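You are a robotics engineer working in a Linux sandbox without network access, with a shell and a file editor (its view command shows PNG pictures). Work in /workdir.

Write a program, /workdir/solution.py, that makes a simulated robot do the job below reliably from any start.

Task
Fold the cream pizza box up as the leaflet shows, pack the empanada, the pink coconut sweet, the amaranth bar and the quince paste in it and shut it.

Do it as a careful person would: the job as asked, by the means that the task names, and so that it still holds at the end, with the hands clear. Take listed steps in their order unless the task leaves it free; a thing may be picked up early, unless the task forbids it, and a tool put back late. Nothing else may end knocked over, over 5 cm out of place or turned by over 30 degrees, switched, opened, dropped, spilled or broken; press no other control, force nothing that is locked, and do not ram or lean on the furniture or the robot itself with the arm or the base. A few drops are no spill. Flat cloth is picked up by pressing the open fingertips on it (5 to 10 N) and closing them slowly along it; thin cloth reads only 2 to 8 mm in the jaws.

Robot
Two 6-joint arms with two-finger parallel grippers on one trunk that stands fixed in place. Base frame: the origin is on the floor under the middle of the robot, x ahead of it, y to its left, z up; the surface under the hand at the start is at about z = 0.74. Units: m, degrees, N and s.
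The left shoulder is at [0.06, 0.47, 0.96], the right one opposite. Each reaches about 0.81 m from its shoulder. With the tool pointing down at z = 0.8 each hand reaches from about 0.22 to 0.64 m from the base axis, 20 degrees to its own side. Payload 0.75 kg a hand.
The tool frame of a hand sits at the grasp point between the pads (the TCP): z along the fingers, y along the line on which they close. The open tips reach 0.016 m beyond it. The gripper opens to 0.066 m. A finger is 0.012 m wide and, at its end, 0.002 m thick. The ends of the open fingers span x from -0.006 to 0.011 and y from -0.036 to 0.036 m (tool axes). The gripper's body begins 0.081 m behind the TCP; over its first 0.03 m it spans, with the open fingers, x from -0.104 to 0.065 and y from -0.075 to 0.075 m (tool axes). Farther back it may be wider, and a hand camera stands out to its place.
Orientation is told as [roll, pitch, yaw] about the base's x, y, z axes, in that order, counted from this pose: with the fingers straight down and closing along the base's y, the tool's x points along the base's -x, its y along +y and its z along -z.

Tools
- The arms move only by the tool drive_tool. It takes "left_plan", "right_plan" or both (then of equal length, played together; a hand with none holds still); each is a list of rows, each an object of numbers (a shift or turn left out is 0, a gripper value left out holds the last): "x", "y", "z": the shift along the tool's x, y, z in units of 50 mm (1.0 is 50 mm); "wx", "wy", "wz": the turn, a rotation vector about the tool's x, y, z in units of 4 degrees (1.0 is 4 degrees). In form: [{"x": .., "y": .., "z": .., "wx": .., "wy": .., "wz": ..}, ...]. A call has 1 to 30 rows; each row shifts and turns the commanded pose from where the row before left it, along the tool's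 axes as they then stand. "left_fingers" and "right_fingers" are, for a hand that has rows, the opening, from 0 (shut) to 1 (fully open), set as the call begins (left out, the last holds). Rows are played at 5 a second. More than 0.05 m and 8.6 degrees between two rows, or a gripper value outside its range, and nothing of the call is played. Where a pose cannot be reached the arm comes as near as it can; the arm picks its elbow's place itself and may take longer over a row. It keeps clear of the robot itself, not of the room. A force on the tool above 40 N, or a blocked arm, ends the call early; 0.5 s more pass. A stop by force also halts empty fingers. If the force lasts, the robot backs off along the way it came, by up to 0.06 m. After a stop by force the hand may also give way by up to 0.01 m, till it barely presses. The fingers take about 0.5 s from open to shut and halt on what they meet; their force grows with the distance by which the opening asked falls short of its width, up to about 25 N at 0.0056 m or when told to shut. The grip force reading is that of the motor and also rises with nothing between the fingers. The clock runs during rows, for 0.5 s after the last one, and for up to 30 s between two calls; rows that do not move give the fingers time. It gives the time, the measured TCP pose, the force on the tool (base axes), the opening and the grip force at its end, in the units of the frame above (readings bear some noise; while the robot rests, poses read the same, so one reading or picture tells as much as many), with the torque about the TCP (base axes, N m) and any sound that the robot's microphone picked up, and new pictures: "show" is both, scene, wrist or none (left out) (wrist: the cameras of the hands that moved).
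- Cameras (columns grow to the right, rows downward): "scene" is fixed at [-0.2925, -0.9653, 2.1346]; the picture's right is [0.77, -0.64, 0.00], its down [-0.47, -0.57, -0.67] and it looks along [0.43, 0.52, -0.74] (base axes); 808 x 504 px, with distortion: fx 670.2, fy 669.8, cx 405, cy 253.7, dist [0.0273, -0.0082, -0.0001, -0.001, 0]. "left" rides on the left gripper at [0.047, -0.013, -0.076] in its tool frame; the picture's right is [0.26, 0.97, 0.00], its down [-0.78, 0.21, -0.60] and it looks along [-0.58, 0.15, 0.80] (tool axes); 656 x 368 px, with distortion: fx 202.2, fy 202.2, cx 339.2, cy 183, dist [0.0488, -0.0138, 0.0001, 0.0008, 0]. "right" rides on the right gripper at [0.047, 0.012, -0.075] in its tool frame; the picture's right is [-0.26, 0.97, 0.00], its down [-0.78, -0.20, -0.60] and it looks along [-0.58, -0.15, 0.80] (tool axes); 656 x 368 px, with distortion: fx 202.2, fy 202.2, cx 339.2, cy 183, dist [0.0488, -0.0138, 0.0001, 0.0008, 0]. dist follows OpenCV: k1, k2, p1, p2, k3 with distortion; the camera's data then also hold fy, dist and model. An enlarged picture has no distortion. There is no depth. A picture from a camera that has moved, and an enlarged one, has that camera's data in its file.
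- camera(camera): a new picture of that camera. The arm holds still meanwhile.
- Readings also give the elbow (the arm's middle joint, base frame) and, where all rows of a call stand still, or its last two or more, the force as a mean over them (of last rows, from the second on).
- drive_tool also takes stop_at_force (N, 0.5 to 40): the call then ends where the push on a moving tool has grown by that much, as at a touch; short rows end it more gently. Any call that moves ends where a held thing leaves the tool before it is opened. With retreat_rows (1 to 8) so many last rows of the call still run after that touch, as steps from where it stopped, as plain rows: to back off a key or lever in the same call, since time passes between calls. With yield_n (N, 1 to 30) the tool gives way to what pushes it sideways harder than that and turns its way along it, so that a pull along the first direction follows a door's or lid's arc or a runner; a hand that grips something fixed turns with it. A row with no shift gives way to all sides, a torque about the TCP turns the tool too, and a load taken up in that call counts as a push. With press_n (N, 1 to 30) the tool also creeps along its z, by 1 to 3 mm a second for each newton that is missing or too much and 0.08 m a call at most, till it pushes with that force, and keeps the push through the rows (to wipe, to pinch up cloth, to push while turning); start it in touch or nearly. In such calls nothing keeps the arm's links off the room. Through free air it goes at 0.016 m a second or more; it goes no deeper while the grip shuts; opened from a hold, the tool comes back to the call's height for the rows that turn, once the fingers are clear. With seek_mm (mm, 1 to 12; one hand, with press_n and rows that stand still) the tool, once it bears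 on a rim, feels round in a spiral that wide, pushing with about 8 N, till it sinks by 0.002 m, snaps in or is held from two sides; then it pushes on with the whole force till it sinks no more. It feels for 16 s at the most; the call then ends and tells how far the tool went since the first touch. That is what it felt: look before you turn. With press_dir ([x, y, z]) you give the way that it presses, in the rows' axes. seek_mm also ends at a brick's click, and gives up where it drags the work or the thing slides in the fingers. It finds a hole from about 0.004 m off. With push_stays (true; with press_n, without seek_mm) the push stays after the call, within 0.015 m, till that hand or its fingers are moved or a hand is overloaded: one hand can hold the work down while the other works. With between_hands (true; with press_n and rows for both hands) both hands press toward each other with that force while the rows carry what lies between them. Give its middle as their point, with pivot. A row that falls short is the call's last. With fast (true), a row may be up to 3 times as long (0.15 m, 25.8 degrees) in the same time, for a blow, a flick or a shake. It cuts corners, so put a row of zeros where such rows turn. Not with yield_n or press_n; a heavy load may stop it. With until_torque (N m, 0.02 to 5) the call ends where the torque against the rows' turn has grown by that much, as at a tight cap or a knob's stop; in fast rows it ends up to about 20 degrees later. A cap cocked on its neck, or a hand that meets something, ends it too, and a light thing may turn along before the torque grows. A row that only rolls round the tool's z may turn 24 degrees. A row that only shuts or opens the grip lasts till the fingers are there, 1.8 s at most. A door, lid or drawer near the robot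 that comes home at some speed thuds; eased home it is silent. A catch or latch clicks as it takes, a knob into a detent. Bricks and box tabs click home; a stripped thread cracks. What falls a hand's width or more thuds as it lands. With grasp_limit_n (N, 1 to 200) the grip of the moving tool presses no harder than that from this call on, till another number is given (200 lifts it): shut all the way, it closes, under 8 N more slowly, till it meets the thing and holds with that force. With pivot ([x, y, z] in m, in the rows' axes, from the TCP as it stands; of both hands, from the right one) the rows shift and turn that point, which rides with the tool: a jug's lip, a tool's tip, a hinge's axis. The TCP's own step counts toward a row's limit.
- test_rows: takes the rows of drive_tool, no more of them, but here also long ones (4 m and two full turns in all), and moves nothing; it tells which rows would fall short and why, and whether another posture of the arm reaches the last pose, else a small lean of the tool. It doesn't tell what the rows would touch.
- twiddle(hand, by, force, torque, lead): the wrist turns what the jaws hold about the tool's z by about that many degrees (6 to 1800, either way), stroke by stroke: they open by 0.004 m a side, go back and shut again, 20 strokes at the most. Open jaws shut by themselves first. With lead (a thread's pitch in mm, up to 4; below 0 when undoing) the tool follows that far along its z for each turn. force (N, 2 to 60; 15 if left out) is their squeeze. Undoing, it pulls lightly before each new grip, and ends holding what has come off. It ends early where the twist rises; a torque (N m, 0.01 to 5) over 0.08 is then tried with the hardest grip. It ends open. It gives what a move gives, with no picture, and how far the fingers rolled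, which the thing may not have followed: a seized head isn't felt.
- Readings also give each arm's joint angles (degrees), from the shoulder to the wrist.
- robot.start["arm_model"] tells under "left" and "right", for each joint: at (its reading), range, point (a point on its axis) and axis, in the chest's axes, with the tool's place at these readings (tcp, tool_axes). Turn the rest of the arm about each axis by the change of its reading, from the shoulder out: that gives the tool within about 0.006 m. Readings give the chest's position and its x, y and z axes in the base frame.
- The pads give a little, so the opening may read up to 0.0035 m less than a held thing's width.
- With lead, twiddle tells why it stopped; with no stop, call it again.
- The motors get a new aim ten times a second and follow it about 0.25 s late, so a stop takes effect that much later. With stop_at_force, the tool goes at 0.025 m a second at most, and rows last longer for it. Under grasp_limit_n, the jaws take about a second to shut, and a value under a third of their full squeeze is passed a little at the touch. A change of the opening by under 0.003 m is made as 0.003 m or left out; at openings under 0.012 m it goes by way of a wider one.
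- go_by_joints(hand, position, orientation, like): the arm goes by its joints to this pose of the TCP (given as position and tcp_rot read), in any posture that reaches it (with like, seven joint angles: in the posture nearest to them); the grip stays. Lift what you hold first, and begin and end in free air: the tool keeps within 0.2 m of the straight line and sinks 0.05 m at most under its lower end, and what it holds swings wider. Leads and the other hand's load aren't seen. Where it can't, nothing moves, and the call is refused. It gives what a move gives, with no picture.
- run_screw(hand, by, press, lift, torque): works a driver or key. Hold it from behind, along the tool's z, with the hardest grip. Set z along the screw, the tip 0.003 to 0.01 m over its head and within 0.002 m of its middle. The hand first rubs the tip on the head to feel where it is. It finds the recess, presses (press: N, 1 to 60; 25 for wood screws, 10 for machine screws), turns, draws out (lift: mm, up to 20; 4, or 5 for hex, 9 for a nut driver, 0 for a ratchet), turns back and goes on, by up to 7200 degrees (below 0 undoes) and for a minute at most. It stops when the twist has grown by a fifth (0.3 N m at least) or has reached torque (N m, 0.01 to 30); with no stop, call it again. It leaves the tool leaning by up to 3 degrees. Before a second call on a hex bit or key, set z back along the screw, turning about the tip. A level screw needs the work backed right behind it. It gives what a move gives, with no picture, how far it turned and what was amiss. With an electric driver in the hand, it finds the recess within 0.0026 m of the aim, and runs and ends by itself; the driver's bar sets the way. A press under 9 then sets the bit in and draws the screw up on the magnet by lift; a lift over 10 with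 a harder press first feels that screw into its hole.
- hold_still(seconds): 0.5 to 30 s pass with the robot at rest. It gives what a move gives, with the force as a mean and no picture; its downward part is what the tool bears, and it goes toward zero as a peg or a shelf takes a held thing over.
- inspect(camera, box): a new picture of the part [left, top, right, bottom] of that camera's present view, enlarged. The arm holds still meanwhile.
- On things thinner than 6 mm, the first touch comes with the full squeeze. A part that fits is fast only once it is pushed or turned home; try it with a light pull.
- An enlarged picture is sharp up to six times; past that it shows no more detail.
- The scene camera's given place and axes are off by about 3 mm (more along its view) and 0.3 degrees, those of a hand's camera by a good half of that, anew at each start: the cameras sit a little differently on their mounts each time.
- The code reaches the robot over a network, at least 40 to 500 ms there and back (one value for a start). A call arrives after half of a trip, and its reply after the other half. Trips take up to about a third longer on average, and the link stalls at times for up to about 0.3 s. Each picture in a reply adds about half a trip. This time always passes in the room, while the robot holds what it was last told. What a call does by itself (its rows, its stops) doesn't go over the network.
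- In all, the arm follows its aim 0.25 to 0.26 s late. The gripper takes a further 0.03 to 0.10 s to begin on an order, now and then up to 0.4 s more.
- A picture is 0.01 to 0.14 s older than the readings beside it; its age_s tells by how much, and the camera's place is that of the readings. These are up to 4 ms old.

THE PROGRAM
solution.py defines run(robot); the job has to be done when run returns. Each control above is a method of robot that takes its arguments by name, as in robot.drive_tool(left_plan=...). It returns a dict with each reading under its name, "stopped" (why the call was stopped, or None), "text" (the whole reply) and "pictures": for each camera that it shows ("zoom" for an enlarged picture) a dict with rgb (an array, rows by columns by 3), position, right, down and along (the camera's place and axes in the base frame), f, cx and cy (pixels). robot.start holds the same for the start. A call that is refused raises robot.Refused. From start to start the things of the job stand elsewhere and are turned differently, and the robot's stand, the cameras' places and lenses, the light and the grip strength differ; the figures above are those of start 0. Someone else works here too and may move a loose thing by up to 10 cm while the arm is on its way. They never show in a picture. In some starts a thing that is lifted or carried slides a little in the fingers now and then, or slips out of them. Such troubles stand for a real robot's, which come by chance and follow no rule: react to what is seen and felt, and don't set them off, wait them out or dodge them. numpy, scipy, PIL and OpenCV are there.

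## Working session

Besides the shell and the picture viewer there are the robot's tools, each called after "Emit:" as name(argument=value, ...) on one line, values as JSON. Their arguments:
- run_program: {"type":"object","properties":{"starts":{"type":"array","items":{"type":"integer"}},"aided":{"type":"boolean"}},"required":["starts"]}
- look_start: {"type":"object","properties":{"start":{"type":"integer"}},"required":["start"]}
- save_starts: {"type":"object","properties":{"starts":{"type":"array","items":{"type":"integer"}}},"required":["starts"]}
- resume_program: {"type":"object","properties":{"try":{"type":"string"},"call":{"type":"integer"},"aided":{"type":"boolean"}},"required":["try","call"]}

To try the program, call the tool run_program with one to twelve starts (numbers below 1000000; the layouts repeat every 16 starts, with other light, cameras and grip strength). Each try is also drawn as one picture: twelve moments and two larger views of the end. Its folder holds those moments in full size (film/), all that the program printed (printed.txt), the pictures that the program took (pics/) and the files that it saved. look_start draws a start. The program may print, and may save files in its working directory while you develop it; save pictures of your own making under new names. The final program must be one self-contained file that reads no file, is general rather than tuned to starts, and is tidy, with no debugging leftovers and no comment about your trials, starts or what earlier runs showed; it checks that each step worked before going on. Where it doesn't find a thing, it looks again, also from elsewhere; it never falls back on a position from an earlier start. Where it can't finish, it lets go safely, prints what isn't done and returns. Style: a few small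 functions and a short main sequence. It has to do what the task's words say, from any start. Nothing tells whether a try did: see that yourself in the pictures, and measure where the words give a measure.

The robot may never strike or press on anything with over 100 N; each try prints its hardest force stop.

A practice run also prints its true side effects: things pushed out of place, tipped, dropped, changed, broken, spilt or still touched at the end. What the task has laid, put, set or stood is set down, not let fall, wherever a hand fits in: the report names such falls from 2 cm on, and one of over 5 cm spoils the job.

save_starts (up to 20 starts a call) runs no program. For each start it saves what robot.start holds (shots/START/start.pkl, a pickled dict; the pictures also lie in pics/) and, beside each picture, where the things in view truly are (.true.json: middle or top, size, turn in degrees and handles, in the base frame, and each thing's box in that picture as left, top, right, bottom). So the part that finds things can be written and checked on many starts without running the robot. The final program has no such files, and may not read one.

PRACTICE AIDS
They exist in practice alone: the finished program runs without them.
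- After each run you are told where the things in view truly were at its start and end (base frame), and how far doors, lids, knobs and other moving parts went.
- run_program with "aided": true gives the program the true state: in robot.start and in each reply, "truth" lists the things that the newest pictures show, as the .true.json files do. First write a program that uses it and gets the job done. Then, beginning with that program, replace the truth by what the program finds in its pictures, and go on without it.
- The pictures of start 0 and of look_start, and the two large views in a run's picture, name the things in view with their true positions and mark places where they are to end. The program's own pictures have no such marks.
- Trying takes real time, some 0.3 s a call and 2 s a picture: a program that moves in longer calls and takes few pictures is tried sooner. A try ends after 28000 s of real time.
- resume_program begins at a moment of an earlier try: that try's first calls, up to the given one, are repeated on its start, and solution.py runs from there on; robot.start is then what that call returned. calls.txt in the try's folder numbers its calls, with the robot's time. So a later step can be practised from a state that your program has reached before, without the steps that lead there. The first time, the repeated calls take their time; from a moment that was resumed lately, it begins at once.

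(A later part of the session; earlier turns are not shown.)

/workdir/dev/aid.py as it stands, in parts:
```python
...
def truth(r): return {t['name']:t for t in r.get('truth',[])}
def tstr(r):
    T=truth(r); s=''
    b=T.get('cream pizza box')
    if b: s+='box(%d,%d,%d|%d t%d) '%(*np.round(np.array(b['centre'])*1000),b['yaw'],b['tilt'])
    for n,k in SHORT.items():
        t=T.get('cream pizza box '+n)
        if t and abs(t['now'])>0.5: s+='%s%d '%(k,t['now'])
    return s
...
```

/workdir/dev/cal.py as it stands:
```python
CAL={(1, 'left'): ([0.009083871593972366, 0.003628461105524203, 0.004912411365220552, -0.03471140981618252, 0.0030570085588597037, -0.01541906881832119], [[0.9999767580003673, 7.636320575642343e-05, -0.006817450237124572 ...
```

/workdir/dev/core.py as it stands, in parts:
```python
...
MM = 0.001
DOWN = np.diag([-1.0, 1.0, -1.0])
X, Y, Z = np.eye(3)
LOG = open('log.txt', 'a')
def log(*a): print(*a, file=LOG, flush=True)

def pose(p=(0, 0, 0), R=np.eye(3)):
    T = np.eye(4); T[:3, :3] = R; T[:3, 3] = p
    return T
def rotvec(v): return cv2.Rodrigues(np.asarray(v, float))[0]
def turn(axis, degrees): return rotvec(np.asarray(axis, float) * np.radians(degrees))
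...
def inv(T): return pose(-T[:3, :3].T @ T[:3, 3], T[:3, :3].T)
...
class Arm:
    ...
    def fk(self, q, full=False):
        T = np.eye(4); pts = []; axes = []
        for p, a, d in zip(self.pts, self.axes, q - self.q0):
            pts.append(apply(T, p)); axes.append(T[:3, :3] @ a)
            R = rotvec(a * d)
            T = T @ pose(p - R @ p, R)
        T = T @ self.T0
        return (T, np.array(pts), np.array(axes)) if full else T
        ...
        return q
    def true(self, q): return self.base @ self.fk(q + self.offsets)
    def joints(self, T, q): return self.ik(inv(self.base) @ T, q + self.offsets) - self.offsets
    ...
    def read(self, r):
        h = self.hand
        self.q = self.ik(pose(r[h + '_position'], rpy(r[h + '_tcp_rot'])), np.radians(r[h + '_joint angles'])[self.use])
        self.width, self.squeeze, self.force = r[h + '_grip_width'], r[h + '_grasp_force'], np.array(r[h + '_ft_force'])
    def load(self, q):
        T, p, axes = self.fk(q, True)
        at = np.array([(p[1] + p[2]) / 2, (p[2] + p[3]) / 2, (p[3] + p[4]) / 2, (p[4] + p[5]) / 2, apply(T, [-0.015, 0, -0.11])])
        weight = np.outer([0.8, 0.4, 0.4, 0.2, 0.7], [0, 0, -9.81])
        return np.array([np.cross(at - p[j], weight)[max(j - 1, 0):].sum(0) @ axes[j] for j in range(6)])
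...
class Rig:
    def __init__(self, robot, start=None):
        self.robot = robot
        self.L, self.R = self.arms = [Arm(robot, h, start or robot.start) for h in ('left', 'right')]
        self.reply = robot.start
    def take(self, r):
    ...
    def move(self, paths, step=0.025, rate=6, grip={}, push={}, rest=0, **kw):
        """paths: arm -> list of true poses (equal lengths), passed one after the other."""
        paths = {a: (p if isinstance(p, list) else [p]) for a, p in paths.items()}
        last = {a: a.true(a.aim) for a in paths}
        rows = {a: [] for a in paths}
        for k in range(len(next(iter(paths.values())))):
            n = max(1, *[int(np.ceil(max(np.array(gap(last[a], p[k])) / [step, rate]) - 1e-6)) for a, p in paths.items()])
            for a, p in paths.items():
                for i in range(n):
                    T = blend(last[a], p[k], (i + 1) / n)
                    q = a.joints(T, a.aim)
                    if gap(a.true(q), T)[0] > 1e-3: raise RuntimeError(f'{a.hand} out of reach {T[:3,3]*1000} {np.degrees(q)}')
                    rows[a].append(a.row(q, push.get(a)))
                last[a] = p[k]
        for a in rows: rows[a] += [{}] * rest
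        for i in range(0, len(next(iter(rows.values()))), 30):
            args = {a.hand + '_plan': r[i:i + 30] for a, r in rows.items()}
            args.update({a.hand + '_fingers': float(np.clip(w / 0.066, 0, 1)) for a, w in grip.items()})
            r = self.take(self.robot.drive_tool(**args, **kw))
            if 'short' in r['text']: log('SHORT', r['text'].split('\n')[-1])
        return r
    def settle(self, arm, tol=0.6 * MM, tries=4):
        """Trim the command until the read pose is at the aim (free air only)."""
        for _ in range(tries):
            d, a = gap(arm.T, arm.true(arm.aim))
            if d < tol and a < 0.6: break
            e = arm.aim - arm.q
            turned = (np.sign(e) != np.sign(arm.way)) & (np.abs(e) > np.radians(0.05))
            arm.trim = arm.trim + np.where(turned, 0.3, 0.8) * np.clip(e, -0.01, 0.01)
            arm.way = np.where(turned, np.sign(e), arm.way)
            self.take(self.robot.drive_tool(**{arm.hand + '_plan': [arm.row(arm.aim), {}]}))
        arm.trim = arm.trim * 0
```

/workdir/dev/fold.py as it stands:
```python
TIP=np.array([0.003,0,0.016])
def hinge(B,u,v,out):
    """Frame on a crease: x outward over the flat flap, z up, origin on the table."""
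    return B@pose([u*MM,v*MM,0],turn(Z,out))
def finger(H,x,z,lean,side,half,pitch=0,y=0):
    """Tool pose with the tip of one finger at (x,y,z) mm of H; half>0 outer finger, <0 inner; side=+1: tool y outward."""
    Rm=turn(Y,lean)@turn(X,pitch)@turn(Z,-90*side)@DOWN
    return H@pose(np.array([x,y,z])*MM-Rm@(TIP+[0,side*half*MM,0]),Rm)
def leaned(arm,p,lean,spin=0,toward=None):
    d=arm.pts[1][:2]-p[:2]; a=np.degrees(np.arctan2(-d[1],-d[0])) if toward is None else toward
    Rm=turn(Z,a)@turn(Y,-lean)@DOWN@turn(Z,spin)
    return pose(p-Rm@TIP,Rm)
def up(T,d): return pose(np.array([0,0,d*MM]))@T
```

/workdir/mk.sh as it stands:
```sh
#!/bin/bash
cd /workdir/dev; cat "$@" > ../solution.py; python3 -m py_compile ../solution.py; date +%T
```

```bash
cd /workdir; D=$(ls -td runs/*/ | head -1); sed -n 24,42p $D/calls.txt | tr '\n' ';'
cat > dev/e3.py <<'E'
def run(robot):
    import os
    log(list(robot.start.keys()), os.getcwd(), os.path.exists('/workdir/shots/1/start.pkl'))
    log(tstr(robot.start))
    for i in range(2):
        r=robot.hold_still(seconds=30); log(tstr(r), r['left_ft_force'])
    for i in range(5):
        r=robot.drive_tool(left_plan=[dict(y=-0.1,z=0.03)]*3+[{}]); log(tstr(r), r['left_ft_force'])
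E
./mk.sh core.py aid.py e3.py
```

```text
24 35.5 s drive_tool;25 39.1 s drive_tool;26 39.3 s inspect;27 42.2 s drive_tool;28 46.8 s drive_tool;29 50.0 s drive_tool;30 55.1 s drive_tool;31 58.6 s drive_tool;32 63.3 s drive_tool;33 63.4 s inspect;34 67.8 s drive_tool;35 88.4 s hold_still;36 109.1 s hold_still;37 109.3 s inspect;11:37:18
```

Emit:
resume_program(try="011_start1", call=28, aided=true)

```text
start 1: the program ran to its end; ended at 115 s after 7 calls; force stops 0; side effects: sweet box is still touched; picture: runs/012_start1/film.png
truly, at the start (base frame, m): cream pizza box middle [0.428, 0.063, 0.741], turned 1.0 degrees; empanada middle [0.444, -0.359, 0.759], turned -163.0 degrees; cream pizza box inside top [0.428, 0.065, 0.743], turned 1.0 degrees; pink coconut sweet middle [0.413, -0.279, 0.759], turned 107.0 degrees; amaranth bar middle [0.512, -0.249, 0.758], turned -167.0 degrees; quince paste middle [0.542, -0.328, 0.758], turned -159.0 degrees; cream pizza box left side middle [0.322, 0.062, 0.741], turned to 0.0 degrees (shut 90.0, open 0.0); sweets board middle [0.478, -0.303, 0.744], turned 107.0 degrees; cream pizza box left front ear middle [0.323, -0.05, 0.741], turned to -0.0 degrees (shut 90.0, open 0.0); cream pizza box front wall middle [0.429, -0.048, 0.741], turned to -0.0 degrees (shut 90.0, open 0.0); cream pizza box wall top middle [0.429, -0.076, 0.741], turned to -0.0 degrees (shut 90.0, open 0.0); cream pizza box left back ear middle [0.321, 0.173, 0.741], turned to 0.0 degrees (shut 90.0, open 0.0); cream pizza box back wall middle [0.427, 0.175, 0.741], turned to -0.0 degrees (shut 90.0, open 0.0); cream pizza box inner wall middle [0.43, -0.103, 0.741], turned to 0.0 degrees (shut 90.0, open 0.0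); cream pizza box right side middle [0.534, 0.065, 0.741], turned to 0.0 degrees (shut 90.0, open 0.0); cream pizza box right front ear middle [0.535, -0.048, 0.741], turned to -0.0 degrees (shut 90.0, open 0.0)
truly, at the end (base frame, m): cream pizza box middle [0.434, 0.062, 0.741], turned 1.0 degrees; empanada middle [0.444, -0.359, 0.759], turned -163.0 degrees; cream pizza box inside top [0.434, 0.064, 0.743], turned 1.0 degrees; pink coconut sweet middle [0.413, -0.279, 0.759], turned 107.0 degrees; amaranth bar middle [0.512, -0.249, 0.758], turned -167.0 degrees; quince paste middle [0.542, -0.328, 0.758], turned -159.0 degrees; cream pizza box left side middle [0.346, 0.061, 0.765], turned to 72.4 degrees (shut 90.0, open 0.0); cream pizza box front wall middle [0.436, -0.049, 0.742], turned to 0.1 degrees (shut 90.0, open 0.0); cream pizza box left back ear middle [0.344, 0.172, 0.765], turned to 0.0 degrees (shut 90.0, open 0.0); cream pizza box wall top middle [0.436, -0.077, 0.742], turned to -0.0 degrees (shut 90.0, open 0.0); cream pizza box right side middle [0.541, 0.063, 0.742], turned to 0.0 degrees (shut 90.0, open 0.0); cream pizza box right front ear middle [0.542, -0.049, 0.742], turned to 0.0 degrees (shut 90.0, open 0.0); cream pizza box inner wall middle [0.436, -0.105, 0.742], turned to -0.0 degrees (shut 90.0, open 0.0); cream pizza box left front ear middle [0.347, -0.051, 0.765], turned to 0.0 degrees (shut 90.0, open 0.0); cream pizza box back wall middle [0.433, 0.173, 0.741], turned to 0.0 degrees (shut 90.0, open 0.0); cream pizza box right back ear middle [0.539, 0.174, 0.742], turned to 0.0 degrees (shut 90.0, open 0.0)
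truly, parts that move: cream pizza box left side turns from 90 (shut) to 0 (open) degrees: 0 at the start, 0 to 122.4 on the way, 72.4 at the end; cream pizza box left front ear turns from 90 (shut) to 0 (open) degrees: -0 at the start, -0 to -0 on the way, 0 at the end; cream pizza box front wall turns from 90 (shut) to 0 (open) degrees: -0 at the start, -0 to 0.1 on the way, 0.1 at the end; cream pizza box wall top turns from 90 (shut) to 0 (open) degrees: -0 at the start, -0 to -0 on the way, -0 at the end; cream pizza box left back ear turns from 90 (shut) to 0 (open) degrees: 0 at the start, 0 to 0 on the way, 0 at the end; cream pizza box back wall turns from 90 (shut) to 0 (open) degrees: -0 at the start, -0 to -0 on the way, 0 at the end; cream pizza box inner wall turns from 90 (shut) to 0 (open) degrees: 0 at the start, 0 to 0 on the way, -0 at the end; cream pizza box right side turns from 90 (shut) to 0 (open) degrees: 0 at the start, 0 to 0 on the way, 0 at the end
```

```bash
cd /workdir; D=$(ls -td runs/*/ | head -1); echo $D; cut -c1-600 $D/log.txt; cat $D/calls.txt | tail -9
```

```text
runs/012_start1/
['stopped', 'text', 'time', 'left_position', 'left_tcp_rot', 'left_ft_force', 'left_ft_torque', 'left_grip_width', 'left_grasp_force', 'left_joint angles', 'left_elbow', 'right_position', 'right_tcp_rot', 'right_ft_force', 'right_ft_torque', 'right_grip_width', 'right_grasp_force', 'right_joint angles', 'right_elbow', "left joints allow a turn about the tool's z of", 'chest position', 'chest axes', 'truth', 'pictures', 'arm_model'] /workdir/runs/012_start1 True
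box(434,63,741|1 t0) SL116 
box(434,62,741|1 t0) SL121  [-3.8, 2.7, 3.2]
box(434,62,741|1 t0) SL122  [-2.0, 1.3, 3.2]
box(434,62,741|1 t0) SL111  [2.1, -2.8, 5.5]
box(434,62,741|1 t0) SL88  [1.7, -2.7, 5.2]
box(434,62,741|1 t0) SL72  [2.8, -2.5, 4.9]
box(434,62,741|1 t0) SL72  [1.5, -2.4, 4.9]
box(434,62,741|1 t0) SL72  [1.7, 3.6, 15.1]
27 42.2 s drive_tool
28 46.8 s drive_tool
29 77.4 s hold_still
30 108.0 s hold_still
31 109.5 s drive_tool
32 111.0 s drive_tool
33 112.5 s drive_tool
34 113.9 s drive_tool
35 115.4 s drive_tool
```

```bash
cd /workdir; cat > dev/e3.py <<'E'
def run(robot):
    r=robot.start
    def go(s,n): return robot.drive_tool(left_plan=[dict(y=0.1*s,z=-0.03*s)]*n)
    for t in (0,0,0,0,3,3,10,30,60):
        r=robot.hold_still(seconds=0.5) if not t else r
        while t>0: r=robot.hold_still(seconds=min(t,30)); t-=30
        a=truth(r)['cream pizza box left side']['now']; t0=r['time']
        r=go(-1,9); b=truth(r)['cream pizza box left side']['now']
        r=robot.hold_still(seconds=3); c=truth(r)['cream pizza box left side']['now']
        r=go(1,9); log(t0,a,b,c,truth(r)['cream pizza box left side']['now'])
E
./mk.sh core.py aid.py e3.py
```

```text
11:41:10
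```

Emit:
resume_program(try="011_start1", call=28, aided=true)

```text
start 1: the program ran to its end; ended at 239 s after 37 calls; force stops 0; side effects: sweet box is still touched; sweet box left side is still touched; picture: runs/013_start1/film.png
truly, at the start (base frame, m): cream pizza box middle [0.428, 0.063, 0.741], turned 1.0 degrees; empanada middle [0.444, -0.359, 0.759], turned -163.0 degrees; cream pizza box inside top [0.428, 0.065, 0.743], turned 1.0 degrees; pink coconut sweet middle [0.413, -0.279, 0.759], turned 107.0 degrees; amaranth bar middle [0.512, -0.249, 0.758], turned -167.0 degrees; quince paste middle [0.542, -0.328, 0.758], turned -159.0 degrees; cream pizza box left side middle [0.322, 0.062, 0.741], turned to 0.0 degrees (shut 90.0, open 0.0); sweets board middle [0.478, -0.303, 0.744], turned 107.0 degrees; cream pizza box left front ear middle [0.323, -0.05, 0.741], turned to -0.0 degrees (shut 90.0, open 0.0); cream pizza box front wall middle [0.429, -0.048, 0.741], turned to -0.0 degrees (shut 90.0, open 0.0); cream pizza box wall top middle [0.429, -0.076, 0.741], turned to -0.0 degrees (shut 90.0, open 0.0); cream pizza box left back ear middle [0.321, 0.173, 0.741], turned to 0.0 degrees (shut 90.0, open 0.0); cream pizza box back wall middle [0.427, 0.175, 0.741], turned to -0.0 degrees (shut 90.0, open 0.0); cream pizza box inner wall middle [0.43, -0.103, 0.741], turned to 0.0 degrees (shut 90.0, open 0.0); cream pizza box right side middle [0.534, 0.065, 0.741], turned to 0.0 degrees (shut 90.0, open 0.0); cream pizza box right front ear middle [0.535, -0.048, 0.741], turned to -0.0 degrees (shut 90.0, open 0.0)
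truly, at the end (base frame, m): cream pizza box middle [0.442, 0.063, 0.741], turned -4.0 degrees; empanada middle [0.444, -0.359, 0.759], turned -163.0 degrees; cream pizza box inside top [0.443, 0.065, 0.743], turned -4.0 degrees; pink coconut sweet middle [0.413, -0.279, 0.759], turned 107.0 degrees; amaranth bar middle [0.512, -0.249, 0.758], turned -167.0 degrees; quince paste middle [0.542, -0.328, 0.758], turned -159.0 degrees; cream pizza box left side middle [0.361, 0.069, 0.766], turned to 90.5 degrees (shut 90.0, open 0.0); cream pizza box front wall middle [0.434, -0.048, 0.742], turned to 0.0 degrees (shut 90.0, open 0.0); cream pizza box left back ear middle [0.37, 0.18, 0.766], turned to 0.0 degrees (shut 90.0, open 0.0); cream pizza box wall top middle [0.432, -0.076, 0.742], turned to -0.0 degrees (shut 90.0, open 0.0); cream pizza box right side middle [0.548, 0.055, 0.742], turned to 0.0 degrees (shut 90.0, open 0.0); cream pizza box right front ear middle [0.539, -0.057, 0.742], turned to 0.0 degrees (shut 90.0, open 0.0); cream pizza box back wall middle [0.451, 0.174, 0.742], turned to 0.0 degrees (shut 90.0, open 0.0); cream pizza box left front ear middle [0.353, -0.043, 0.766], turned to 0.0 degrees (shut 90.0, open 0.0); cream pizza box inner wall middle [0.429, -0.103, 0.742], turned to -0.0 degrees (shut 90.0, open 0.0); cream pizza box right back ear middle [0.557, 0.165, 0.742], turned to 0.0 degrees (shut 90.0, open 0.0)
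truly, parts that move: cream pizza box left side turns from 90 (shut) to 0 (open) degrees: 0 at the start, 0 to 117.5 on the way, 90.5 at the end; cream pizza box left front ear turns from 90 (shut) to 0 (open) degrees: -0 at the start, -0 to -0 on the way, 0 at the end; cream pizza box front wall turns from 90 (shut) to 0 (open) degrees: -0 at the start, -0 to 0.1 on the way, 0 at the end; cream pizza box wall top turns from 90 (shut) to 0 (open) degrees: -0 at the start, -0 to -0 on the way, -0 at the end; cream pizza box left back ear turns from 90 (shut) to 0 (open) degrees: 0 at the start, 0 to 0 on the way, 0 at the end; cream pizza box back wall turns from 90 (shut) to 0 (open) degrees: -0 at the start, -0 to -0 on the way, 0 at the end; cream pizza box inner wall turns from 90 (shut) to 0 (open) degrees: 0 at the start, 0 to 0 on the way, -0 at the end; cream pizza box right side turns from 90 (shut) to 0 (open) degrees: 0 at the start, 0 to 0 on the way, 0 at the end
```

```bash
cd /workdir; D=$(ls -td runs/*/ | head -1); echo $D; cut -c1-600 $D/log.txt
```

```text
runs/013_start1/
47.9 117.5 63.2 63.2 100.0
57.7 100.4 63.2 63.2 98.0
67.4 98.9 63.2 63.2 94.8
77.2 95.9 63.2 63.2 95.0
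89.5 97.9 63.2 63.2 93.1
101.7 97.0 63.2 63.2 89.9
121.0 98.6 63.2 63.2 91.2
160.2 99.9 63.2 63.2 91.6
230.2 100.1 63.2 63.2 90.5
```

```bash
cd /workdir
mkdir -p tmp/marks
cat > dev/aid.py <<'E'
import os
SHORT={'left side':'SL','right side':'SR','left front ear':'FL','right front ear':'FR','left back ear':'BL','right back ear':'BR','front wall':'FW','wall top':'WT','inner wall':'IW','back wall':'BW','lid':'LID','left lid wing':'WL','right lid wing':'WR','lid flap':'LF'}
def truth(r): return {t['name']:t for t in r.get('truth',[])}
SEEN={}
def tstr(r,every=False):
    T=truth(r); s=''
    b=T.get('cream pizza box')
    if b: s+='box(%d,%d,%d|%d t%d) '%(*np.round(np.array(b['centre'])*1000),b['yaw'],b['tilt'])
    for n,k in SHORT.items():
        t=T.get('cream pizza box '+n)
        if t and (abs(t['now']-SEEN.get(k,0))>1.5 or every): s+='%s%d '%(k,round(t['now'])); SEEN[k]=t['now']
    return s
def true_box(r):
    T=truth(r); b=T['cream pizza box']; c=np.array(b['centre'][:2]); yaw=np.radians(b['yaw'])
    piv={'left side':(-81.5,0),'right side':(81.5,0),'front wall':(0,-86.5),'back wall':(0,86.7)}
    A=[(0,0),(0,1.8)];Bp=[c,T['cream pizza box inside']['top'][:2]] if 'cream pizza box inside' in T else [c,c]
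    for n,p in piv.items():
        if 'cream pizza box '+n in T: A.append(p);Bp.append(T['cream pizza box '+n]['pivot'][:2])
    A=np.array(A)/1000;Bp=np.array(Bp); a=A-A.mean(0);bb=Bp-Bp.mean(0)
    y2=np.arctan2((a[:,0]*bb[:,1]-a[:,1]*bb[:,0]).sum(),(a*bb).sum()) if len(A)>3 else yaw
    yaw=np.clip(y2,yaw-0.0087,yaw+0.0087); R=rotvec([0,0,yaw])
    return pose(np.r_[Bp.mean(0)-R[:2,:2]@A.mean(0),0.74],R)
def zoom_at(rig,p,half=0.15):
    if DRY: return
    c=rig.start['pictures']['scene']; v=np.array(p)-c['position']; z=v@c['along']
    u=c['cx']+c['f']*(v@c['right'])/z; w=c['cy']+c['f']*(v@c['down'])/z; h=c['f']*half/z
    return rig.robot.inspect(camera='scene',box=[int(max(0,u-h*1.6)),int(max(0,w-h)),int(min(808,u+h*1.6)),int(min(504,w+h))])
DRY=False
def mark(rig,name,**more):
    if DRY: return
    t=rig.take(rig.robot.hold_still(seconds=0.5))['time']
    log('MARK',name,t,tstr(rig.reply,True))
    pickle.dump(dict(name=name,arms=[a.__dict__ for a in rig.arms],start=rig.start,more=more),open('/workdir/tmp/marks/%.1f_%.4f.pkl'%(t,rig.reply['left_position'][0]),'wb'))
def resumed(robot):
    s=robot.start
    if s['time']==0: return Rig(robot),None,{}
    m=pickle.load(open('/workdir/tmp/marks/%.1f_%.4f.pkl'%(s['time'],s['left_position'][0]),'rb'))
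    rig=Rig(robot,m['start'])
    for a,d in zip(rig.arms,m['arms']): a.__dict__.update(d)
    tstr(s,True)
    return rig,m['name'],m['more']
def show(rig,tag,arm=None,H=None):
    if DRY: return
    s=''
    if arm is not None:
        T=inv(H)@arm.T; w=arm.width/2
        s='tips %s %s w%.1f sq%.0f F%s'%(apply(T,TIP+[0,w,0])/MM,apply(T,TIP-[0,w,0])/MM,arm.width/MM,arm.squeeze,np.round(arm.force).astype(int))
    log(tag,s,tstr(rig.reply))
E
sed -i 's/^        self.reply = robot.start/        self.reply, self.start = robot.start, start or robot.start/' dev/core.py
sed -i '/^TIP=/d' dev/fold.py; sed -i 's/^X, Y, Z = np.eye(3)/X, Y, Z = np.eye(3)\nTIP = np.array([0.003, 0, 0.016])/' dev/core.py
cat > at.sh <<'E'
#!/bin/bash
cd /workdir; for D in $(ls -td runs/*/); do t=$(grep "^MARK $1 " $D/log.txt 2>/dev/null | tail -1 | cut -d' ' -f3); if [ -n "$t" ]; then echo $(basename $D) $(awk -v t=$t '$4=="hold_still" && ($2-t)^2<0.02 {print $1}' $D/calls.txt); break; fi; done
E
chmod +x at.sh
cat > dry.py <<'E'
"""Offline: run the stages with arms that follow perfectly; report reach and clearances per stage."""
import sys, pickle, numpy as np, os
from scipy.spatial import cKDTree
os.chdir('/workdir/tmp'); G={}; exec(compile(open('/workdir/solution.py').read(),'solution.py','exec'),G)
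G['DRY']=True; G['log']=lambda *a: None
apply=G['apply']
def block(x,y,z,s=9):
    g=np.stack(np.meshgrid(*[np.linspace(a,b,max(2,int(abs(b-a)/s)+1)) for a,b in (x,y,z)]),-1).reshape(-1,3); return g
def cloud(w,hand):
    F=[]
    for s in (1,-1):
        for d in np.arange(0,88,6.):
            for x in np.linspace(-3-.37*d,9+.25*d,4):
                for y in (w/2+.08*min(d,60),w/2+min(2+.42*d,26)): F.append([x,s*y,16-d])
    c=-13 if hand=='left' else 12
    Bd=np.vstack([block((-18,18),(-76,76),(-72,-97)),block((-28,28),(-30,30),(-97,-165)),block((25,66),(c-22,c+22),(-72,-112)),block((-105,-68),(-22,22),(-95,-135)),block((-68,-28),(-15,15),(-115,-135))])
    return np.array(F)/1000,Bd/1000
def links(a,q):
    T,p,ax=a.fk(q,True); P=np.vstack([np.linspace(p[2],p[4],25),np.linspace(p[4],apply(T,[0,0,-.15]),5)])
    return apply(a.base,P)
class Stub:
    def __init__(s,start): s.start=start
    def __getattr__(s,n): return lambda **k: k
stats={}; cur=['']
def note(k,v):
    d=stats.setdefault(cur[0],{}); d[k]=min(d.get(k,9e9),v)
def check(rig,qs):
    C=[]
    for a,q in zip(rig.arms,qs):
        T=a.true(q); F,B=cloud(a.width*1000,a.hand); C.append((apply(T,np.vstack([F,B])),links(a,q)))
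        Bw=apply(T,B); note(a.hand[0]+' low',(Bw[:,2].min()-.74)*1000); note(a.hand[0]+' -xmax',-(C[-1][0][:,0]-np.maximum(C[-1][0][:,2]-.74,0)*.3).max()*1000)
        m=np.degrees(np.minimum(q-a.lo,a.hi-q)); note(a.hand[0]+' limit',m.min()); note(a.hand[0]+' j5',abs(np.degrees(q[4])))
        if 'WALLS' in G and G['WALLS'] is not None: note(a.hand[0]+' walls',cKDTree(G['WALLS']).query(Bw)[0].min()*1000)
    d=min(cKDTree(C[0][0]).query(C[1][0])[0].min(),cKDTree(C[0][1]).query(C[1][0])[0].min()-.035,cKDTree(C[1][1]).query(C[0][0])[0].min()-.035,cKDTree(C[0][1]).query(C[1][1])[0].min()-.07)
    note('apart',d*1000)
Rig=G['Rig']; Arm=G['Arm']
row0=Arm.row
def row(self,q,push=None):
    self.__dict__.setdefault('todo',[]).append(q); return row0(self,q,push)
Arm.row=row
def take(self,r):
    for a in self.arms:
        if a.hand+'_fingers' in r: a.width=max(r[a.hand+'_fingers']*.066,getattr(a,'floor',0))
    n=max(len(a.__dict__.setdefault('todo',[])) for a in self.arms)
    for i in range(max(n,1)): check(self,[a.todo[min(i,len(a.todo)-1)] if a.todo else a.aim for a in self.arms])
    for a in self.arms: a.todo=[]; a.q=a.aim
    return dict(text='',stopped=None)
Rig.take=take
def stage(name): cur[0]=name
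G['stage']=stage
G['DRYBOX']=G['pose']([float(sys.argv[1]),float(sys.argv[2]),.74]) if len(sys.argv)>2 else G['pose']([.39,.1,.74])
try: G['run'](Stub(pickle.load(open('/workdir/shots/1/start.pkl','rb'))))
finally:
    for k,d in stats.items(): print(k.ljust(14),' '.join(f'{n}={v:.0f}' for n,v in d.items()))
E
python3 - <<'E'
import pickle,numpy as np
s=pickle.load(open('/workdir/shots/1/start.pkl','rb'))
for h in('left','right'): print(s['arm_model'][h]['range']); print(np.round(s['arm_model'][h]['point'],3).tolist(), s['arm_model'][h]['tcp'])
E
```

```text
[[-175.0, 175.0], [-104.0, 70.0], [0.0, 0.0], [2.0, 178.0], [-175.0, 175.0], [-105.0, 126.0], [-175.0, 175.0]]
[[0.06, 0.47, -0.048], [0.06, 0.47, 0.0], [0.06, 0.47, 0.0], [0.186, 0.284, 0.207], [0.298, 0.118, 0.218], [0.354, 0.036, 0.224], [0.353, 0.037, 0.119]] [0.3519, 0.038, 0.0239]
[[-175.0, 175.0], [-104.0, 70.0], [0.0, 0.0], [2.0, 178.0], [-175.0, 175.0], [-105.0, 126.0], [-175.0, 175.0]]
[[0.06, -0.47, -0.048], [0.06, -0.47, 0.0], [0.06, -0.47, 0.0], [0.118, -0.442, 0.299], [0.292, -0.36, 0.245], [0.379, -0.319, 0.217], [0.378, -0.32, 0.113]] [0.3778, -0.3204, 0.0176]
```

```bash
cd /workdir
python3 - <<'E'
s=open('dry.py').read()
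s=s.replace("        m=np.degrees(np.minimum","        note(a.hand[0]+' platf',np.hypot(np.maximum(Bw[:,0]-.185,0),np.maximum(Bw[:,2]-.84,0)).min()*1000)\n        m=np.degrees(np.minimum")
s=s.replace("[.39,.1,.74]","[.40,.1,.74]")
open('dry.py','w').write(s)
s=open('dev/core.py').read()
s=s[:s.index("    def settle(")]
s=s.replace("if 'short' in r['text']: log('SHORT', r['text'].split('\\n')[-1])","if 'short' in r['text']: log('SHORT', r['text'].split('\\n')[-1][:300])")
open('dev/core.py','w').write(s)
E
cat > dev/fold.py <<'E'
def hinge(B,u,v,out):
    """Frame on a crease: x outward over the flat flap, z up, origin on the table."""
    return B@pose([u*MM,v*MM,0],turn(Z,out))
def finger(H,x,z,lean,side,half,pitch=0,y=0):
    """Tool pose with the tip of one finger at (x,y,z) mm of H; half>0 outer finger, <0 inner; side=+1: tool y outward."""
    Rm=turn(Y,lean)@turn(X,pitch)@turn(Z,-90*side)@DOWN
    return H@pose(np.array([x,y,z])*MM-Rm@(TIP+[0,side*half*MM,0]),Rm)
def post(B,u,v,z,toward,lean,spin=0):
    """Tool pose with the middle between the tips at (u,v,z) mm of B, the wrist leaning to the bearing 'toward'."""
    Rm=turn(Z,toward+180)@turn(Y,-lean)@DOWN@turn(Z,spin)
    return B@pose(np.array([u,v,z])*MM-Rm@TIP,Rm)
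def up(T,d): return pose(np.array([0,0,d*MM]))@T
def cs(a): return np.array([np.cos(np.radians(a)),np.sin(np.radians(a))])
def face(r,angle):
    """Point (x,z) on the outer face of a flap."""
    return r*cs(angle)+1.5*cs(angle-90)+[0,1.5]
PAD=4.7
def travel(rig,arm,T,height=0.86,**kw):
    """Rise, cross over and come down to T."""
    A=arm.true(arm.aim)
    path=[up(A,max(height-A[2,3],0)/MM),up(T,max(height-T[2,3],0)/MM)]
    rig.move({arm:path[0]})
    qa,qb=arm.aim,arm.joints(path[1],arm.home(path[1]))
    n=int(np.ceil(max(np.degrees(np.abs(qb-qa)).max()/10,1)))
    rig.move({arm:[arm.true(qa+(qb-qa)*(i+1)/n) for i in range(n)]+[T]},step=0.03,rate=7,**kw)
def hold(rig,arm,B,u,v,force=15):
    T=post(B,u,v,3,90 if arm is rig.L else -90,25)
    travel(rig,arm,up(T,10),grip={arm:0.06})
    rig.move({arm:[up(T,4),T]},step=0.003)
    rig.move({arm:T},push={arm:-Z*force})
def crimp(rig,arm,H,side,length,anchor,start,end,roll0=None,wait=3,squeeze=10,pitch=0):
    """One hand folds a flap: the inner finger holds the card down, the outer one brings the flap over."""
    A=np.array([-anchor,3.0])
    if roll0 is None: roll0=-np.degrees(2.7/(length+anchor))
    h=max((face(length,start)-A)@cs(roll0+90),0)
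    def jaw(angle):
        d=face(length,angle)-A
        roll=np.degrees(np.arctan2(d[1],d[0])-np.arcsin(h/np.linalg.norm(d)))
        if angle>90+roll-PAD:
            d=face(length-h,angle)-A; roll=np.degrees(np.arctan2(d[1],d[0]))
        roll=min(roll,44)
        P=np.array([face(r,angle)-A for r in np.linspace(5,length,60)]); t=P@cs(roll+90)
        return roll,(P@cs(roll)-t*np.tan(np.radians(PAD)))[t>=min(-0.01,t.max())].max()
    at=lambda roll,w,z=0: finger(H,-anchor,3+z+2*np.sin(np.radians(max(roll,0))),-roll,side,-w/2,pitch)
    press={arm:-Z*12}
    travel(rig,arm,at(roll0,66,12),height=0.83,grip={arm:0.066},grasp_limit_n=squeeze)
    rig.move({arm:[at(roll0,66,4),at(roll0,66)]},step=0.003)
    rig.move({arm:at(roll0,66)},push=press); show(rig,' press',arm,H)
    w=jaw(start)[1]
    rig.move({arm:at(roll0,w)},push=press,grip={arm:(w-6)*MM},rest=2); show(rig,' close %.1f'%w,arm,H)
    steps=np.linspace(start,end,int(np.ceil((end-start)/18))+1)[1:]
    for angle in steps:
        roll,w=jaw(angle)
        rig.move({arm:at(roll,w)},push=press,rate=3,grip={arm:(w-4)*MM}); show(rig,' to %d roll %d w %.1f'%(angle,roll,w),arm,H)
    if wait: rig.take(rig.robot.hold_still(seconds=wait)); show(rig,' held',arm,H)
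    rest=0.6*(end-11)
    for angle in np.linspace(end,rest+8,4)[1:]:
        roll,w=jaw(angle); w=min(w,66)
        rig.move({arm:at(roll,w)},push=press,rate=3,grip={arm:(w-1)*MM}); show(rig,' back %d roll %d w %.1f'%(angle,roll,w),arm,H)
    rig.move({arm:at(roll0/2+roll/4,66)},push={arm:-Z*8},grip={arm:0.066},rate=3); show(rig,' open',arm,H)
    rig.move({arm:[at(roll0/2+roll/4,66,6),at(0,66,55)]},step=0.012); show(rig,' off',arm,H)
def sweep(rig,arm,H,side,length,start,end,wait,lean=15,pitch=20,w=45):
    """Bring a raised flap over with the pad of the outer finger, while the other hand holds the box."""
    def tip(angle):
        return face(length,angle)-np.interp(angle,[12,25,50],[9,12,8])*cs(max(angle,90-lean-PAD))
    at=lambda p: finger(H,*p,lean,side,w/2,pitch)
    first=tip(start); first[1]=max(first[1],2.5)
    travel(rig,arm,at(first+[9,25]),grip={arm:w*MM})
    rig.move({arm:[at(first+[8,1]),at(first)]},step=0.006); show(rig,' touch',arm,H)
    rig.move({arm:[at(tip(a)) for a in np.arange(start+5,end+1,5)]},step=0.01); show(rig,' swept',arm,H)
    aim=end
    for _ in range(3):
        x,_,z=apply(inv(H)@arm.T,TIP+[0,side*arm.width/2,0])/MM
        short=end-np.degrees(np.arctan2(z-1.5,x)+1.5/np.hypot(x,z-1.5))
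        if short<2: break
        aim=min(aim+short,end+25); rig.move({arm:at(tip(aim))},step=0.003); show(rig,' more %d'%aim,arm,H)
    rig.take(rig.robot.hold_still(seconds=wait)); show(rig,' held',arm,H)
    back=0.55*end-12
    rig.move({arm:[at(tip(a)) for a in np.linspace(aim,back,8)[1:]]+[at(tip(back)+[6,25])]},step=0.01); show(rig,' off',arm,H)
def turn_ear(rig,arm,B,su,sv,end):
    """Sweep an ear inward with the shut fingers."""
    def at(angle,r=40,z=33):
        c,s=cs(angle)*r
        return post(B,su*(82.5-s),sv*(83.2+c),z,sv*90,12)
    travel(rig,arm,at(-42,48),grip={arm:0})
    rig.move({arm:[at(a) for a in np.arange(-30,end-14,10)]+[at(end-14)]},step=0.01,rest=3); show(rig,' ear',arm,B)
    rig.move({arm:[at(a) for a in np.linspace(end-14,45,6)[1:]]+[at(45,40,65)]},step=0.012); show(rig,' off',arm,B)
def lock_front(rig,B,side):
    R=rig.R; H=hinge(B,0,-86.5,-90)
    at=lambda x,z,lean=25: finger(H,x,z,lean,side,33)
    travel(rig,R,at(115,25),grip={R:0.066})
    rig.move({R:[at(112,3),at(101,3)]},step=0.006); show(rig,' touch',R,H)
    for p in ((95,18),(84,34),(64,43),(40,43),(20,42),(0,40)):
        rig.move({R:at(*p)},step=0.008); show(rig,' raise',R,H)
    rig.take(rig.robot.hold_still(seconds=6))
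    rig.move({R:[at(30,40),at(75,45),at(110,70)]},step=0.012); show(rig,' off',R,H)
def roll_front(rig,B,side):
    R=rig.R; H=hinge(B,0,-86.5,-90)
    def tip(phi,s=30):
        return np.array([0,50.6])+6.8*cs((phi+90)/2)+s*cs(phi)+3*cs(phi-90)
    at=lambda p,w,lean=10: finger(H,*p,lean,side,-w/2)
    travel(rig,R,at((95,72),66),height=0.88,grip={R:0.066},grasp_limit_n=200)
    for p in ((50,74),(20,76),(-5,77),tip(140),tip(160),tip(180),tip(200)):
        rig.move({R:at(p,66)},step=0.006); show(rig,' roll',R,H)
    w=66
    for phi in (205,210,215,225,235,245,255,265,270):
        p=tip(phi); w=max(w-9,(1.5-p[0])/np.cos(np.radians(10))-1)
        rig.move({R:at(p,w,np.interp(phi,[225,270],[10,0]))},step=0.006,grip={R:w*MM}); show(rig,' pinch %d'%phi,R,H)
    rig.move({R:at(p,9.8,0)},grip={R:0},rest=4); show(rig,' shut',R,H)
    if not DRY: log(rig.reply['text'][-300:])
    rig.move({R:at(p+[-9,0],28,0)},grip={R:0.028},rest=2); show(rig,' open',R,H)
    rig.move({R:at(p+[-9,60],28,0)}); show(rig,' off',R,H)
E
cat > dev/e4.py <<'E'
def stage(n): log('==',n)
def home(self,T):
    d=T[:2,3]-self.pts[1][:2]; a=np.degrees(np.arctan2(d[1],d[0])); x=-T[:3,0]
    roll=(a-np.degrees(np.arctan2(x[1],x[0]))+180)%360-180
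    return np.radians([a+(90 if self.hand=='left' else -90)*SIGN,30,70,0,80,roll+0])
def run(robot):
    rig,at,more=resumed(robot) if not DRY else (Rig(robot),None,{}); L,R=rig.arms
    if at is None:
        for a in rig.arms: a.offsets,a.base=map(np.array,CAL[1,a.hand])
    def box(): return DRYBOX if DRY else true_box(rig.reply)
    HOME=pose([0.40,0.10,0.74])
    def s_place():
        B=box()
        travel(rig,R,pose([0.3,-0.3,0.9],DOWN))
        if not DRY: robot.camera(camera='scene')
        hold(rig,L,B,0,40,8)
        rig.move({L:post(HOME,0,40,3,90,25)},push={L:-Z*8},step=0.01,rate=2)
        rig.move({L:post(HOME,0,40,40,90,25)}); show(rig,'placed')
    def s_lift():
        crimp(rig,L,hinge(box(),-81.5,20,180),-1,49.2,12,0,45)
        crimp(rig,L,hinge(box(),81.5,20,0),1,49.2,12,0,45)
        travel(rig,L,post(box(),0,150,100,90,25))
        crimp(rig,R,hinge(box(),0,-135.6,-90),-1,55.2,7,0,40)
    def s_sides():
        B=box(); hold(rig,R,B,0,-55)
        sweep(rig,L,hinge(box(),-81.5,50,180),-1,49.2,18,142,10,pitch=20)
        sweep(rig,L,hinge(box(),81.5,50,0),1,49.2,18,142,10,pitch=-20)
    def s_ears():
        for su in (-1,1): turn_ear(rig,L,box(),su,1,135)
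        hold(rig,L,box(),0,45)
        for su in (-1,1): turn_ear(rig,R,box(),su,-1,130)
    def s_front(): lock_front(rig,box(),-1)
    def s_roll(): roll_front(rig,box(),-1)
    stages=[s_place,s_lift,s_sides,s_ears,s_front,s_roll]
    names=[s.__name__[2:] for s in stages]
    for s,n in list(zip(stages,names))[names.index(at)+1 if at else 0:]:
        stage(n); s()
        if not DRY: zoom_at(rig,apply(box(),[0,0,0.02]),0.13)
        mark(rig,n)
E
python3 - <<'E'
import pickle,numpy as np
s=pickle.load(open('/workdir/shots/1/start.pkl','rb'))
for h in('left','right'): print(s['arm_model'][h]['at'], np.round(s['arm_model'][h]['axis'],2).tolist(), s[h+'_position'], s[h+'_tcp_rot'])
E
```

```text
[55.93, 36.13, 0.0, 50.72, 0.07, 94.06, 55.82] [[0.0, 0.0, -1.0], [0.83, 0.56, 0.0], [0.0, 0.0, 0.0], [0.83, 0.56, 0.0], [-0.56, 0.83, -0.05], [0.83, 0.56, -0.0], [0.01, -0.01, 1.0]] [0.352, 0.038, 0.9839] [0.7, 0.5, -0.1]
[25.25, 0.94, 0.0, 104.85, -0.05, 74.78, 25.13] [[0.0, 0.0, 1.0], [-0.43, 0.9, 0.0], [0.0, 0.0, 0.0], [-0.43, 0.9, 0.0], [0.87, 0.41, -0.27], [-0.43, 0.9, -0.0], [-0.01, -0.0, -1.0]] [0.3779, -0.3206, 0.9776] [-0.3, 0.4, 0.1]
```

```bash
cd /workdir; python3 - <<'E'
s=open('dev/e4.py').read()
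a=s.index("def home"); b=s.index("def run")
s=s[:a]+s[b:]
open('dev/e4.py','w').write(s)
s=open('dev/core.py').read()
s=s.replace("    def true(self, q)",'''    def home(self, T):
        """Joint angles near the usual elbow-up posture for a pose that points down."""
        d, s = T[:2, 3] - self.pts[1][:2], 1 if self.hand == 'right' else -1
        bearing, yaw = np.arctan2(d[1], d[0]), np.arctan2(-T[1, 0], -T[0, 0])
        return np.array([s * bearing, 0.5, 1.2, 0, 1.4, (s * (bearing - yaw) + np.pi) % (2 * np.pi) - np.pi])
    def true(self, q)''')
open('dev/core.py','w').write(s)
s=open('dev/fold.py').read()
s=s.replace("return B@pose(np.array([u,v,z])*MM-Rm@TIP,Rm)","return B@pose(np.array([u,v,z+6*np.sin(np.radians(lean))])*MM-Rm@TIP,Rm)")
open('dev/fold.py','w').write(s)
E
./mk.sh core.py aid.py cal.py fold.py e4.py; time python3 dry.py
```

```text
11:55:19
place          l low=59 l -xmax=-452 l platf=139 l limit=32 l j5=32 r low=232 r -xmax=-392 r platf=141 r limit=51 r j5=54 apart=188
lift           l low=51 l -xmax=-556 l platf=32 l limit=10 l j5=33 r low=83 r -xmax=-475 r platf=141 r limit=13 r j5=54 apart=185Traceback (most recent call last):
  File "/workdir/dry.py", line 53, in <module>
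    try: G['run'](Stub(pickle.load(open('/workdir/shots/1/start.pkl','rb'))))
         ~~~~~~~~^^^^^^^^^^^^^^^^^^^^^^^^^^^^^^^^^^^^^^^^^^^^^^^^^^^^^^^^^^^^
  File "solution.py", line 330, in run
    stage(n); s()
              ~^^
  File "solution.py", line 316, in s_lift
    crimp(rig,R,hinge(box(),0,-135.6,-90),-1,55.2,7,0,40)
    ~~~~~^^^^^^^^^^^^^^^^^^^^^^^^^^^^^^^^^^^^^^^^^^^^^^^^
  File "solution.py", line 239, in crimp
    rig.move({arm:at(roll,w)},push=press,rate=3,grip={arm:(w-4)*MM}); show(rig,' to %d roll %d w %.1f'%(angle,roll,w),arm,H)
    ~~~~~~~~^^^^^^^^^^^^^^^^^^^^^^^^^^^^^^^^^^^^^^^^^^^^^^^^^^^^^^^^
  File "solution.py", line 127, in move
    if gap(a.true(q), T)[0] > 1e-3: raise RuntimeError(f'{a.hand} out of reach {T[:3,3]*1000} {np.degrees(q)}')
                                    ^^^^^^^^^^^^^^^^^^^^^^^^^^^^^^^^^^^^^^^^^^^^^^^^^^^^^^^^^^^^^^^^^^^^^^^^^^^
RuntimeError: right out of reach [403.  -51.4 769.6] [ 57.2  69.7  29.8 -15.4  95.4  56.7]

real	0m1.186s
user	0m1.247s
sys	0m0.065s
```

```bash
cd /workdir; sed -i 's/HOME=pose(\[0.40,0.10,0.74\])/HOME=pose([0.40,0.07,0.74])/; s/hinge(box(),0,-135.6,-90),-1,55.2,7,0,40/hinge(box(),-12,-135.6,-90),-1,55.2,7,0,36/' dev/e4.py; sed -i 's/\[.40,.1,.74\]/[.40,.07,.74]/' dry.py
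./mk.sh core.py aid.py cal.py fold.py e4.py; python3 dry.py 2>&1 | tail -12
```

```text
11:55:36
place          l low=59 l -xmax=-452 l platf=139 l limit=32 l j5=32 r low=232 r -xmax=-392 r platf=141 r limit=51 r j5=54 apart=188
lift           l low=51 l -xmax=-556 l platf=32 l limit=4 l j5=37 r low=58 r -xmax=-465 r platf=140 r limit=2 r j5=50 apart=112
sides          l low=61 l -xmax=-585 l platf=2 l limit=9 l j5=5 r low=59 r -xmax=-452 r platf=139 r limit=19 r j5=37 apart=14
ears           l low=59 l -xmax=-555 l platf=30 l limit=21 l j5=29 r low=59 r -xmax=-555 r platf=30 r limit=7 r j5=37 apart=2
front          l low=59 l -xmax=-452 l platf=139 l limit=33 l j5=32 r low=65 r -xmax=-480 r platf=152 r limit=22 r j5=31 apart=24
roll           l low=59 l -xmax=-452 l platf=139 l limit=33 l j5=32 r low=105 r -xmax=-469 r platf=152 r limit=12 r j5=41 apart=2
```

```bash
cd /workdir; python3 - <<'E'
s=open('dry.py').read()
s=s.replace("    d=stats.setdefault(cur[0],{}); d[k]=min(d.get(k,9e9),v)","""    d=stats.setdefault(cur[0],{})
    if v<d.get(k,(9e9,))[0]:
        f=sys._getframe(); st=[]
        while f:
            if f.f_code.co_filename=='solution.py' and f.f_code.co_name not in('move','run','take'): st.append(f'{f.f_code.co_name}:{f.f_lineno}')
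            f=f.f_back
        d[k]=(v,'<'.join(st))""")
s=s.replace("print(k.ljust(14),' '.join(f'{n}={v:.0f}' for n,v in d.items()))","print(k.ljust(10),'; '.join(f'{n}={v:.0f} {w}' for n,(v,w) in d.items() if v<LIM[n.split()[-1]]))")
s=s.replace("stats={}","LIM={'low':45,'-xmax':-590,'platf':20,'limit':4,'j5':20,'apart':30,'walls':12}\nstats={}")
open('dry.py','w').write(s)
s=open('dev/fold.py').read()
s=s.replace("90 if arm is rig.L else -90,25)","90 if arm is rig.L else -90,25,180)")
open('dev/fold.py','w').write(s)
s=open('dev/e4.py').read()
s=s.replace("post(HOME,0,40,3,90,25)","post(HOME,0,40,3,90,25,180)").replace("post(HOME,0,40,40,90,25)","post(HOME,0,40,40,90,25,180)")
s=s.replace("-1,49.2,18,142,10,pitch=20)","-1,49.2,18,142,10,lean=8,pitch=8)")
open('dev/e4.py','w').write(s)
E
./mk.sh core.py aid.py cal.py fold.py e4.py; python3 dry.py 2>&1 | tail -12
```

```text
11:56:08
place      
lift       r limit=2 crimp:239<s_lift:316
sides      l platf=13 sweep:254<s_sides:319; apart=17 sweep:261<s_sides:319
ears       
front      
roll       
```

```bash
cd /workdir; sed -i 's/hold(rig,R,B,0,-55)/hold(rig,R,B,0,-65)/; s/-81.5,50,180/-81.5,58,180/; s/81.5,50,0)/81.5,58,0)/' dev/e4.py; ./mk.sh core.py aid.py cal.py fold.py e4.py; python3 dry.py 2>&1 | grep =; cat > lg.sh <<'E'
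#!/bin/bash
cd /workdir; D=$(ls -td runs/*/ | head -1); echo $D; cut -c1-${1:-130} $D/log.txt; grep -A12 Traceback $D/printed.txt | tail -4; ls $D/pics | grep 'zoom.png' | tr '\n' ' '
E
chmod +x lg.sh
```

```text
11:56:24
lift       r limit=2 crimp:239<s_lift:316
sides      l platf=13 sweep:254<s_sides:319
```

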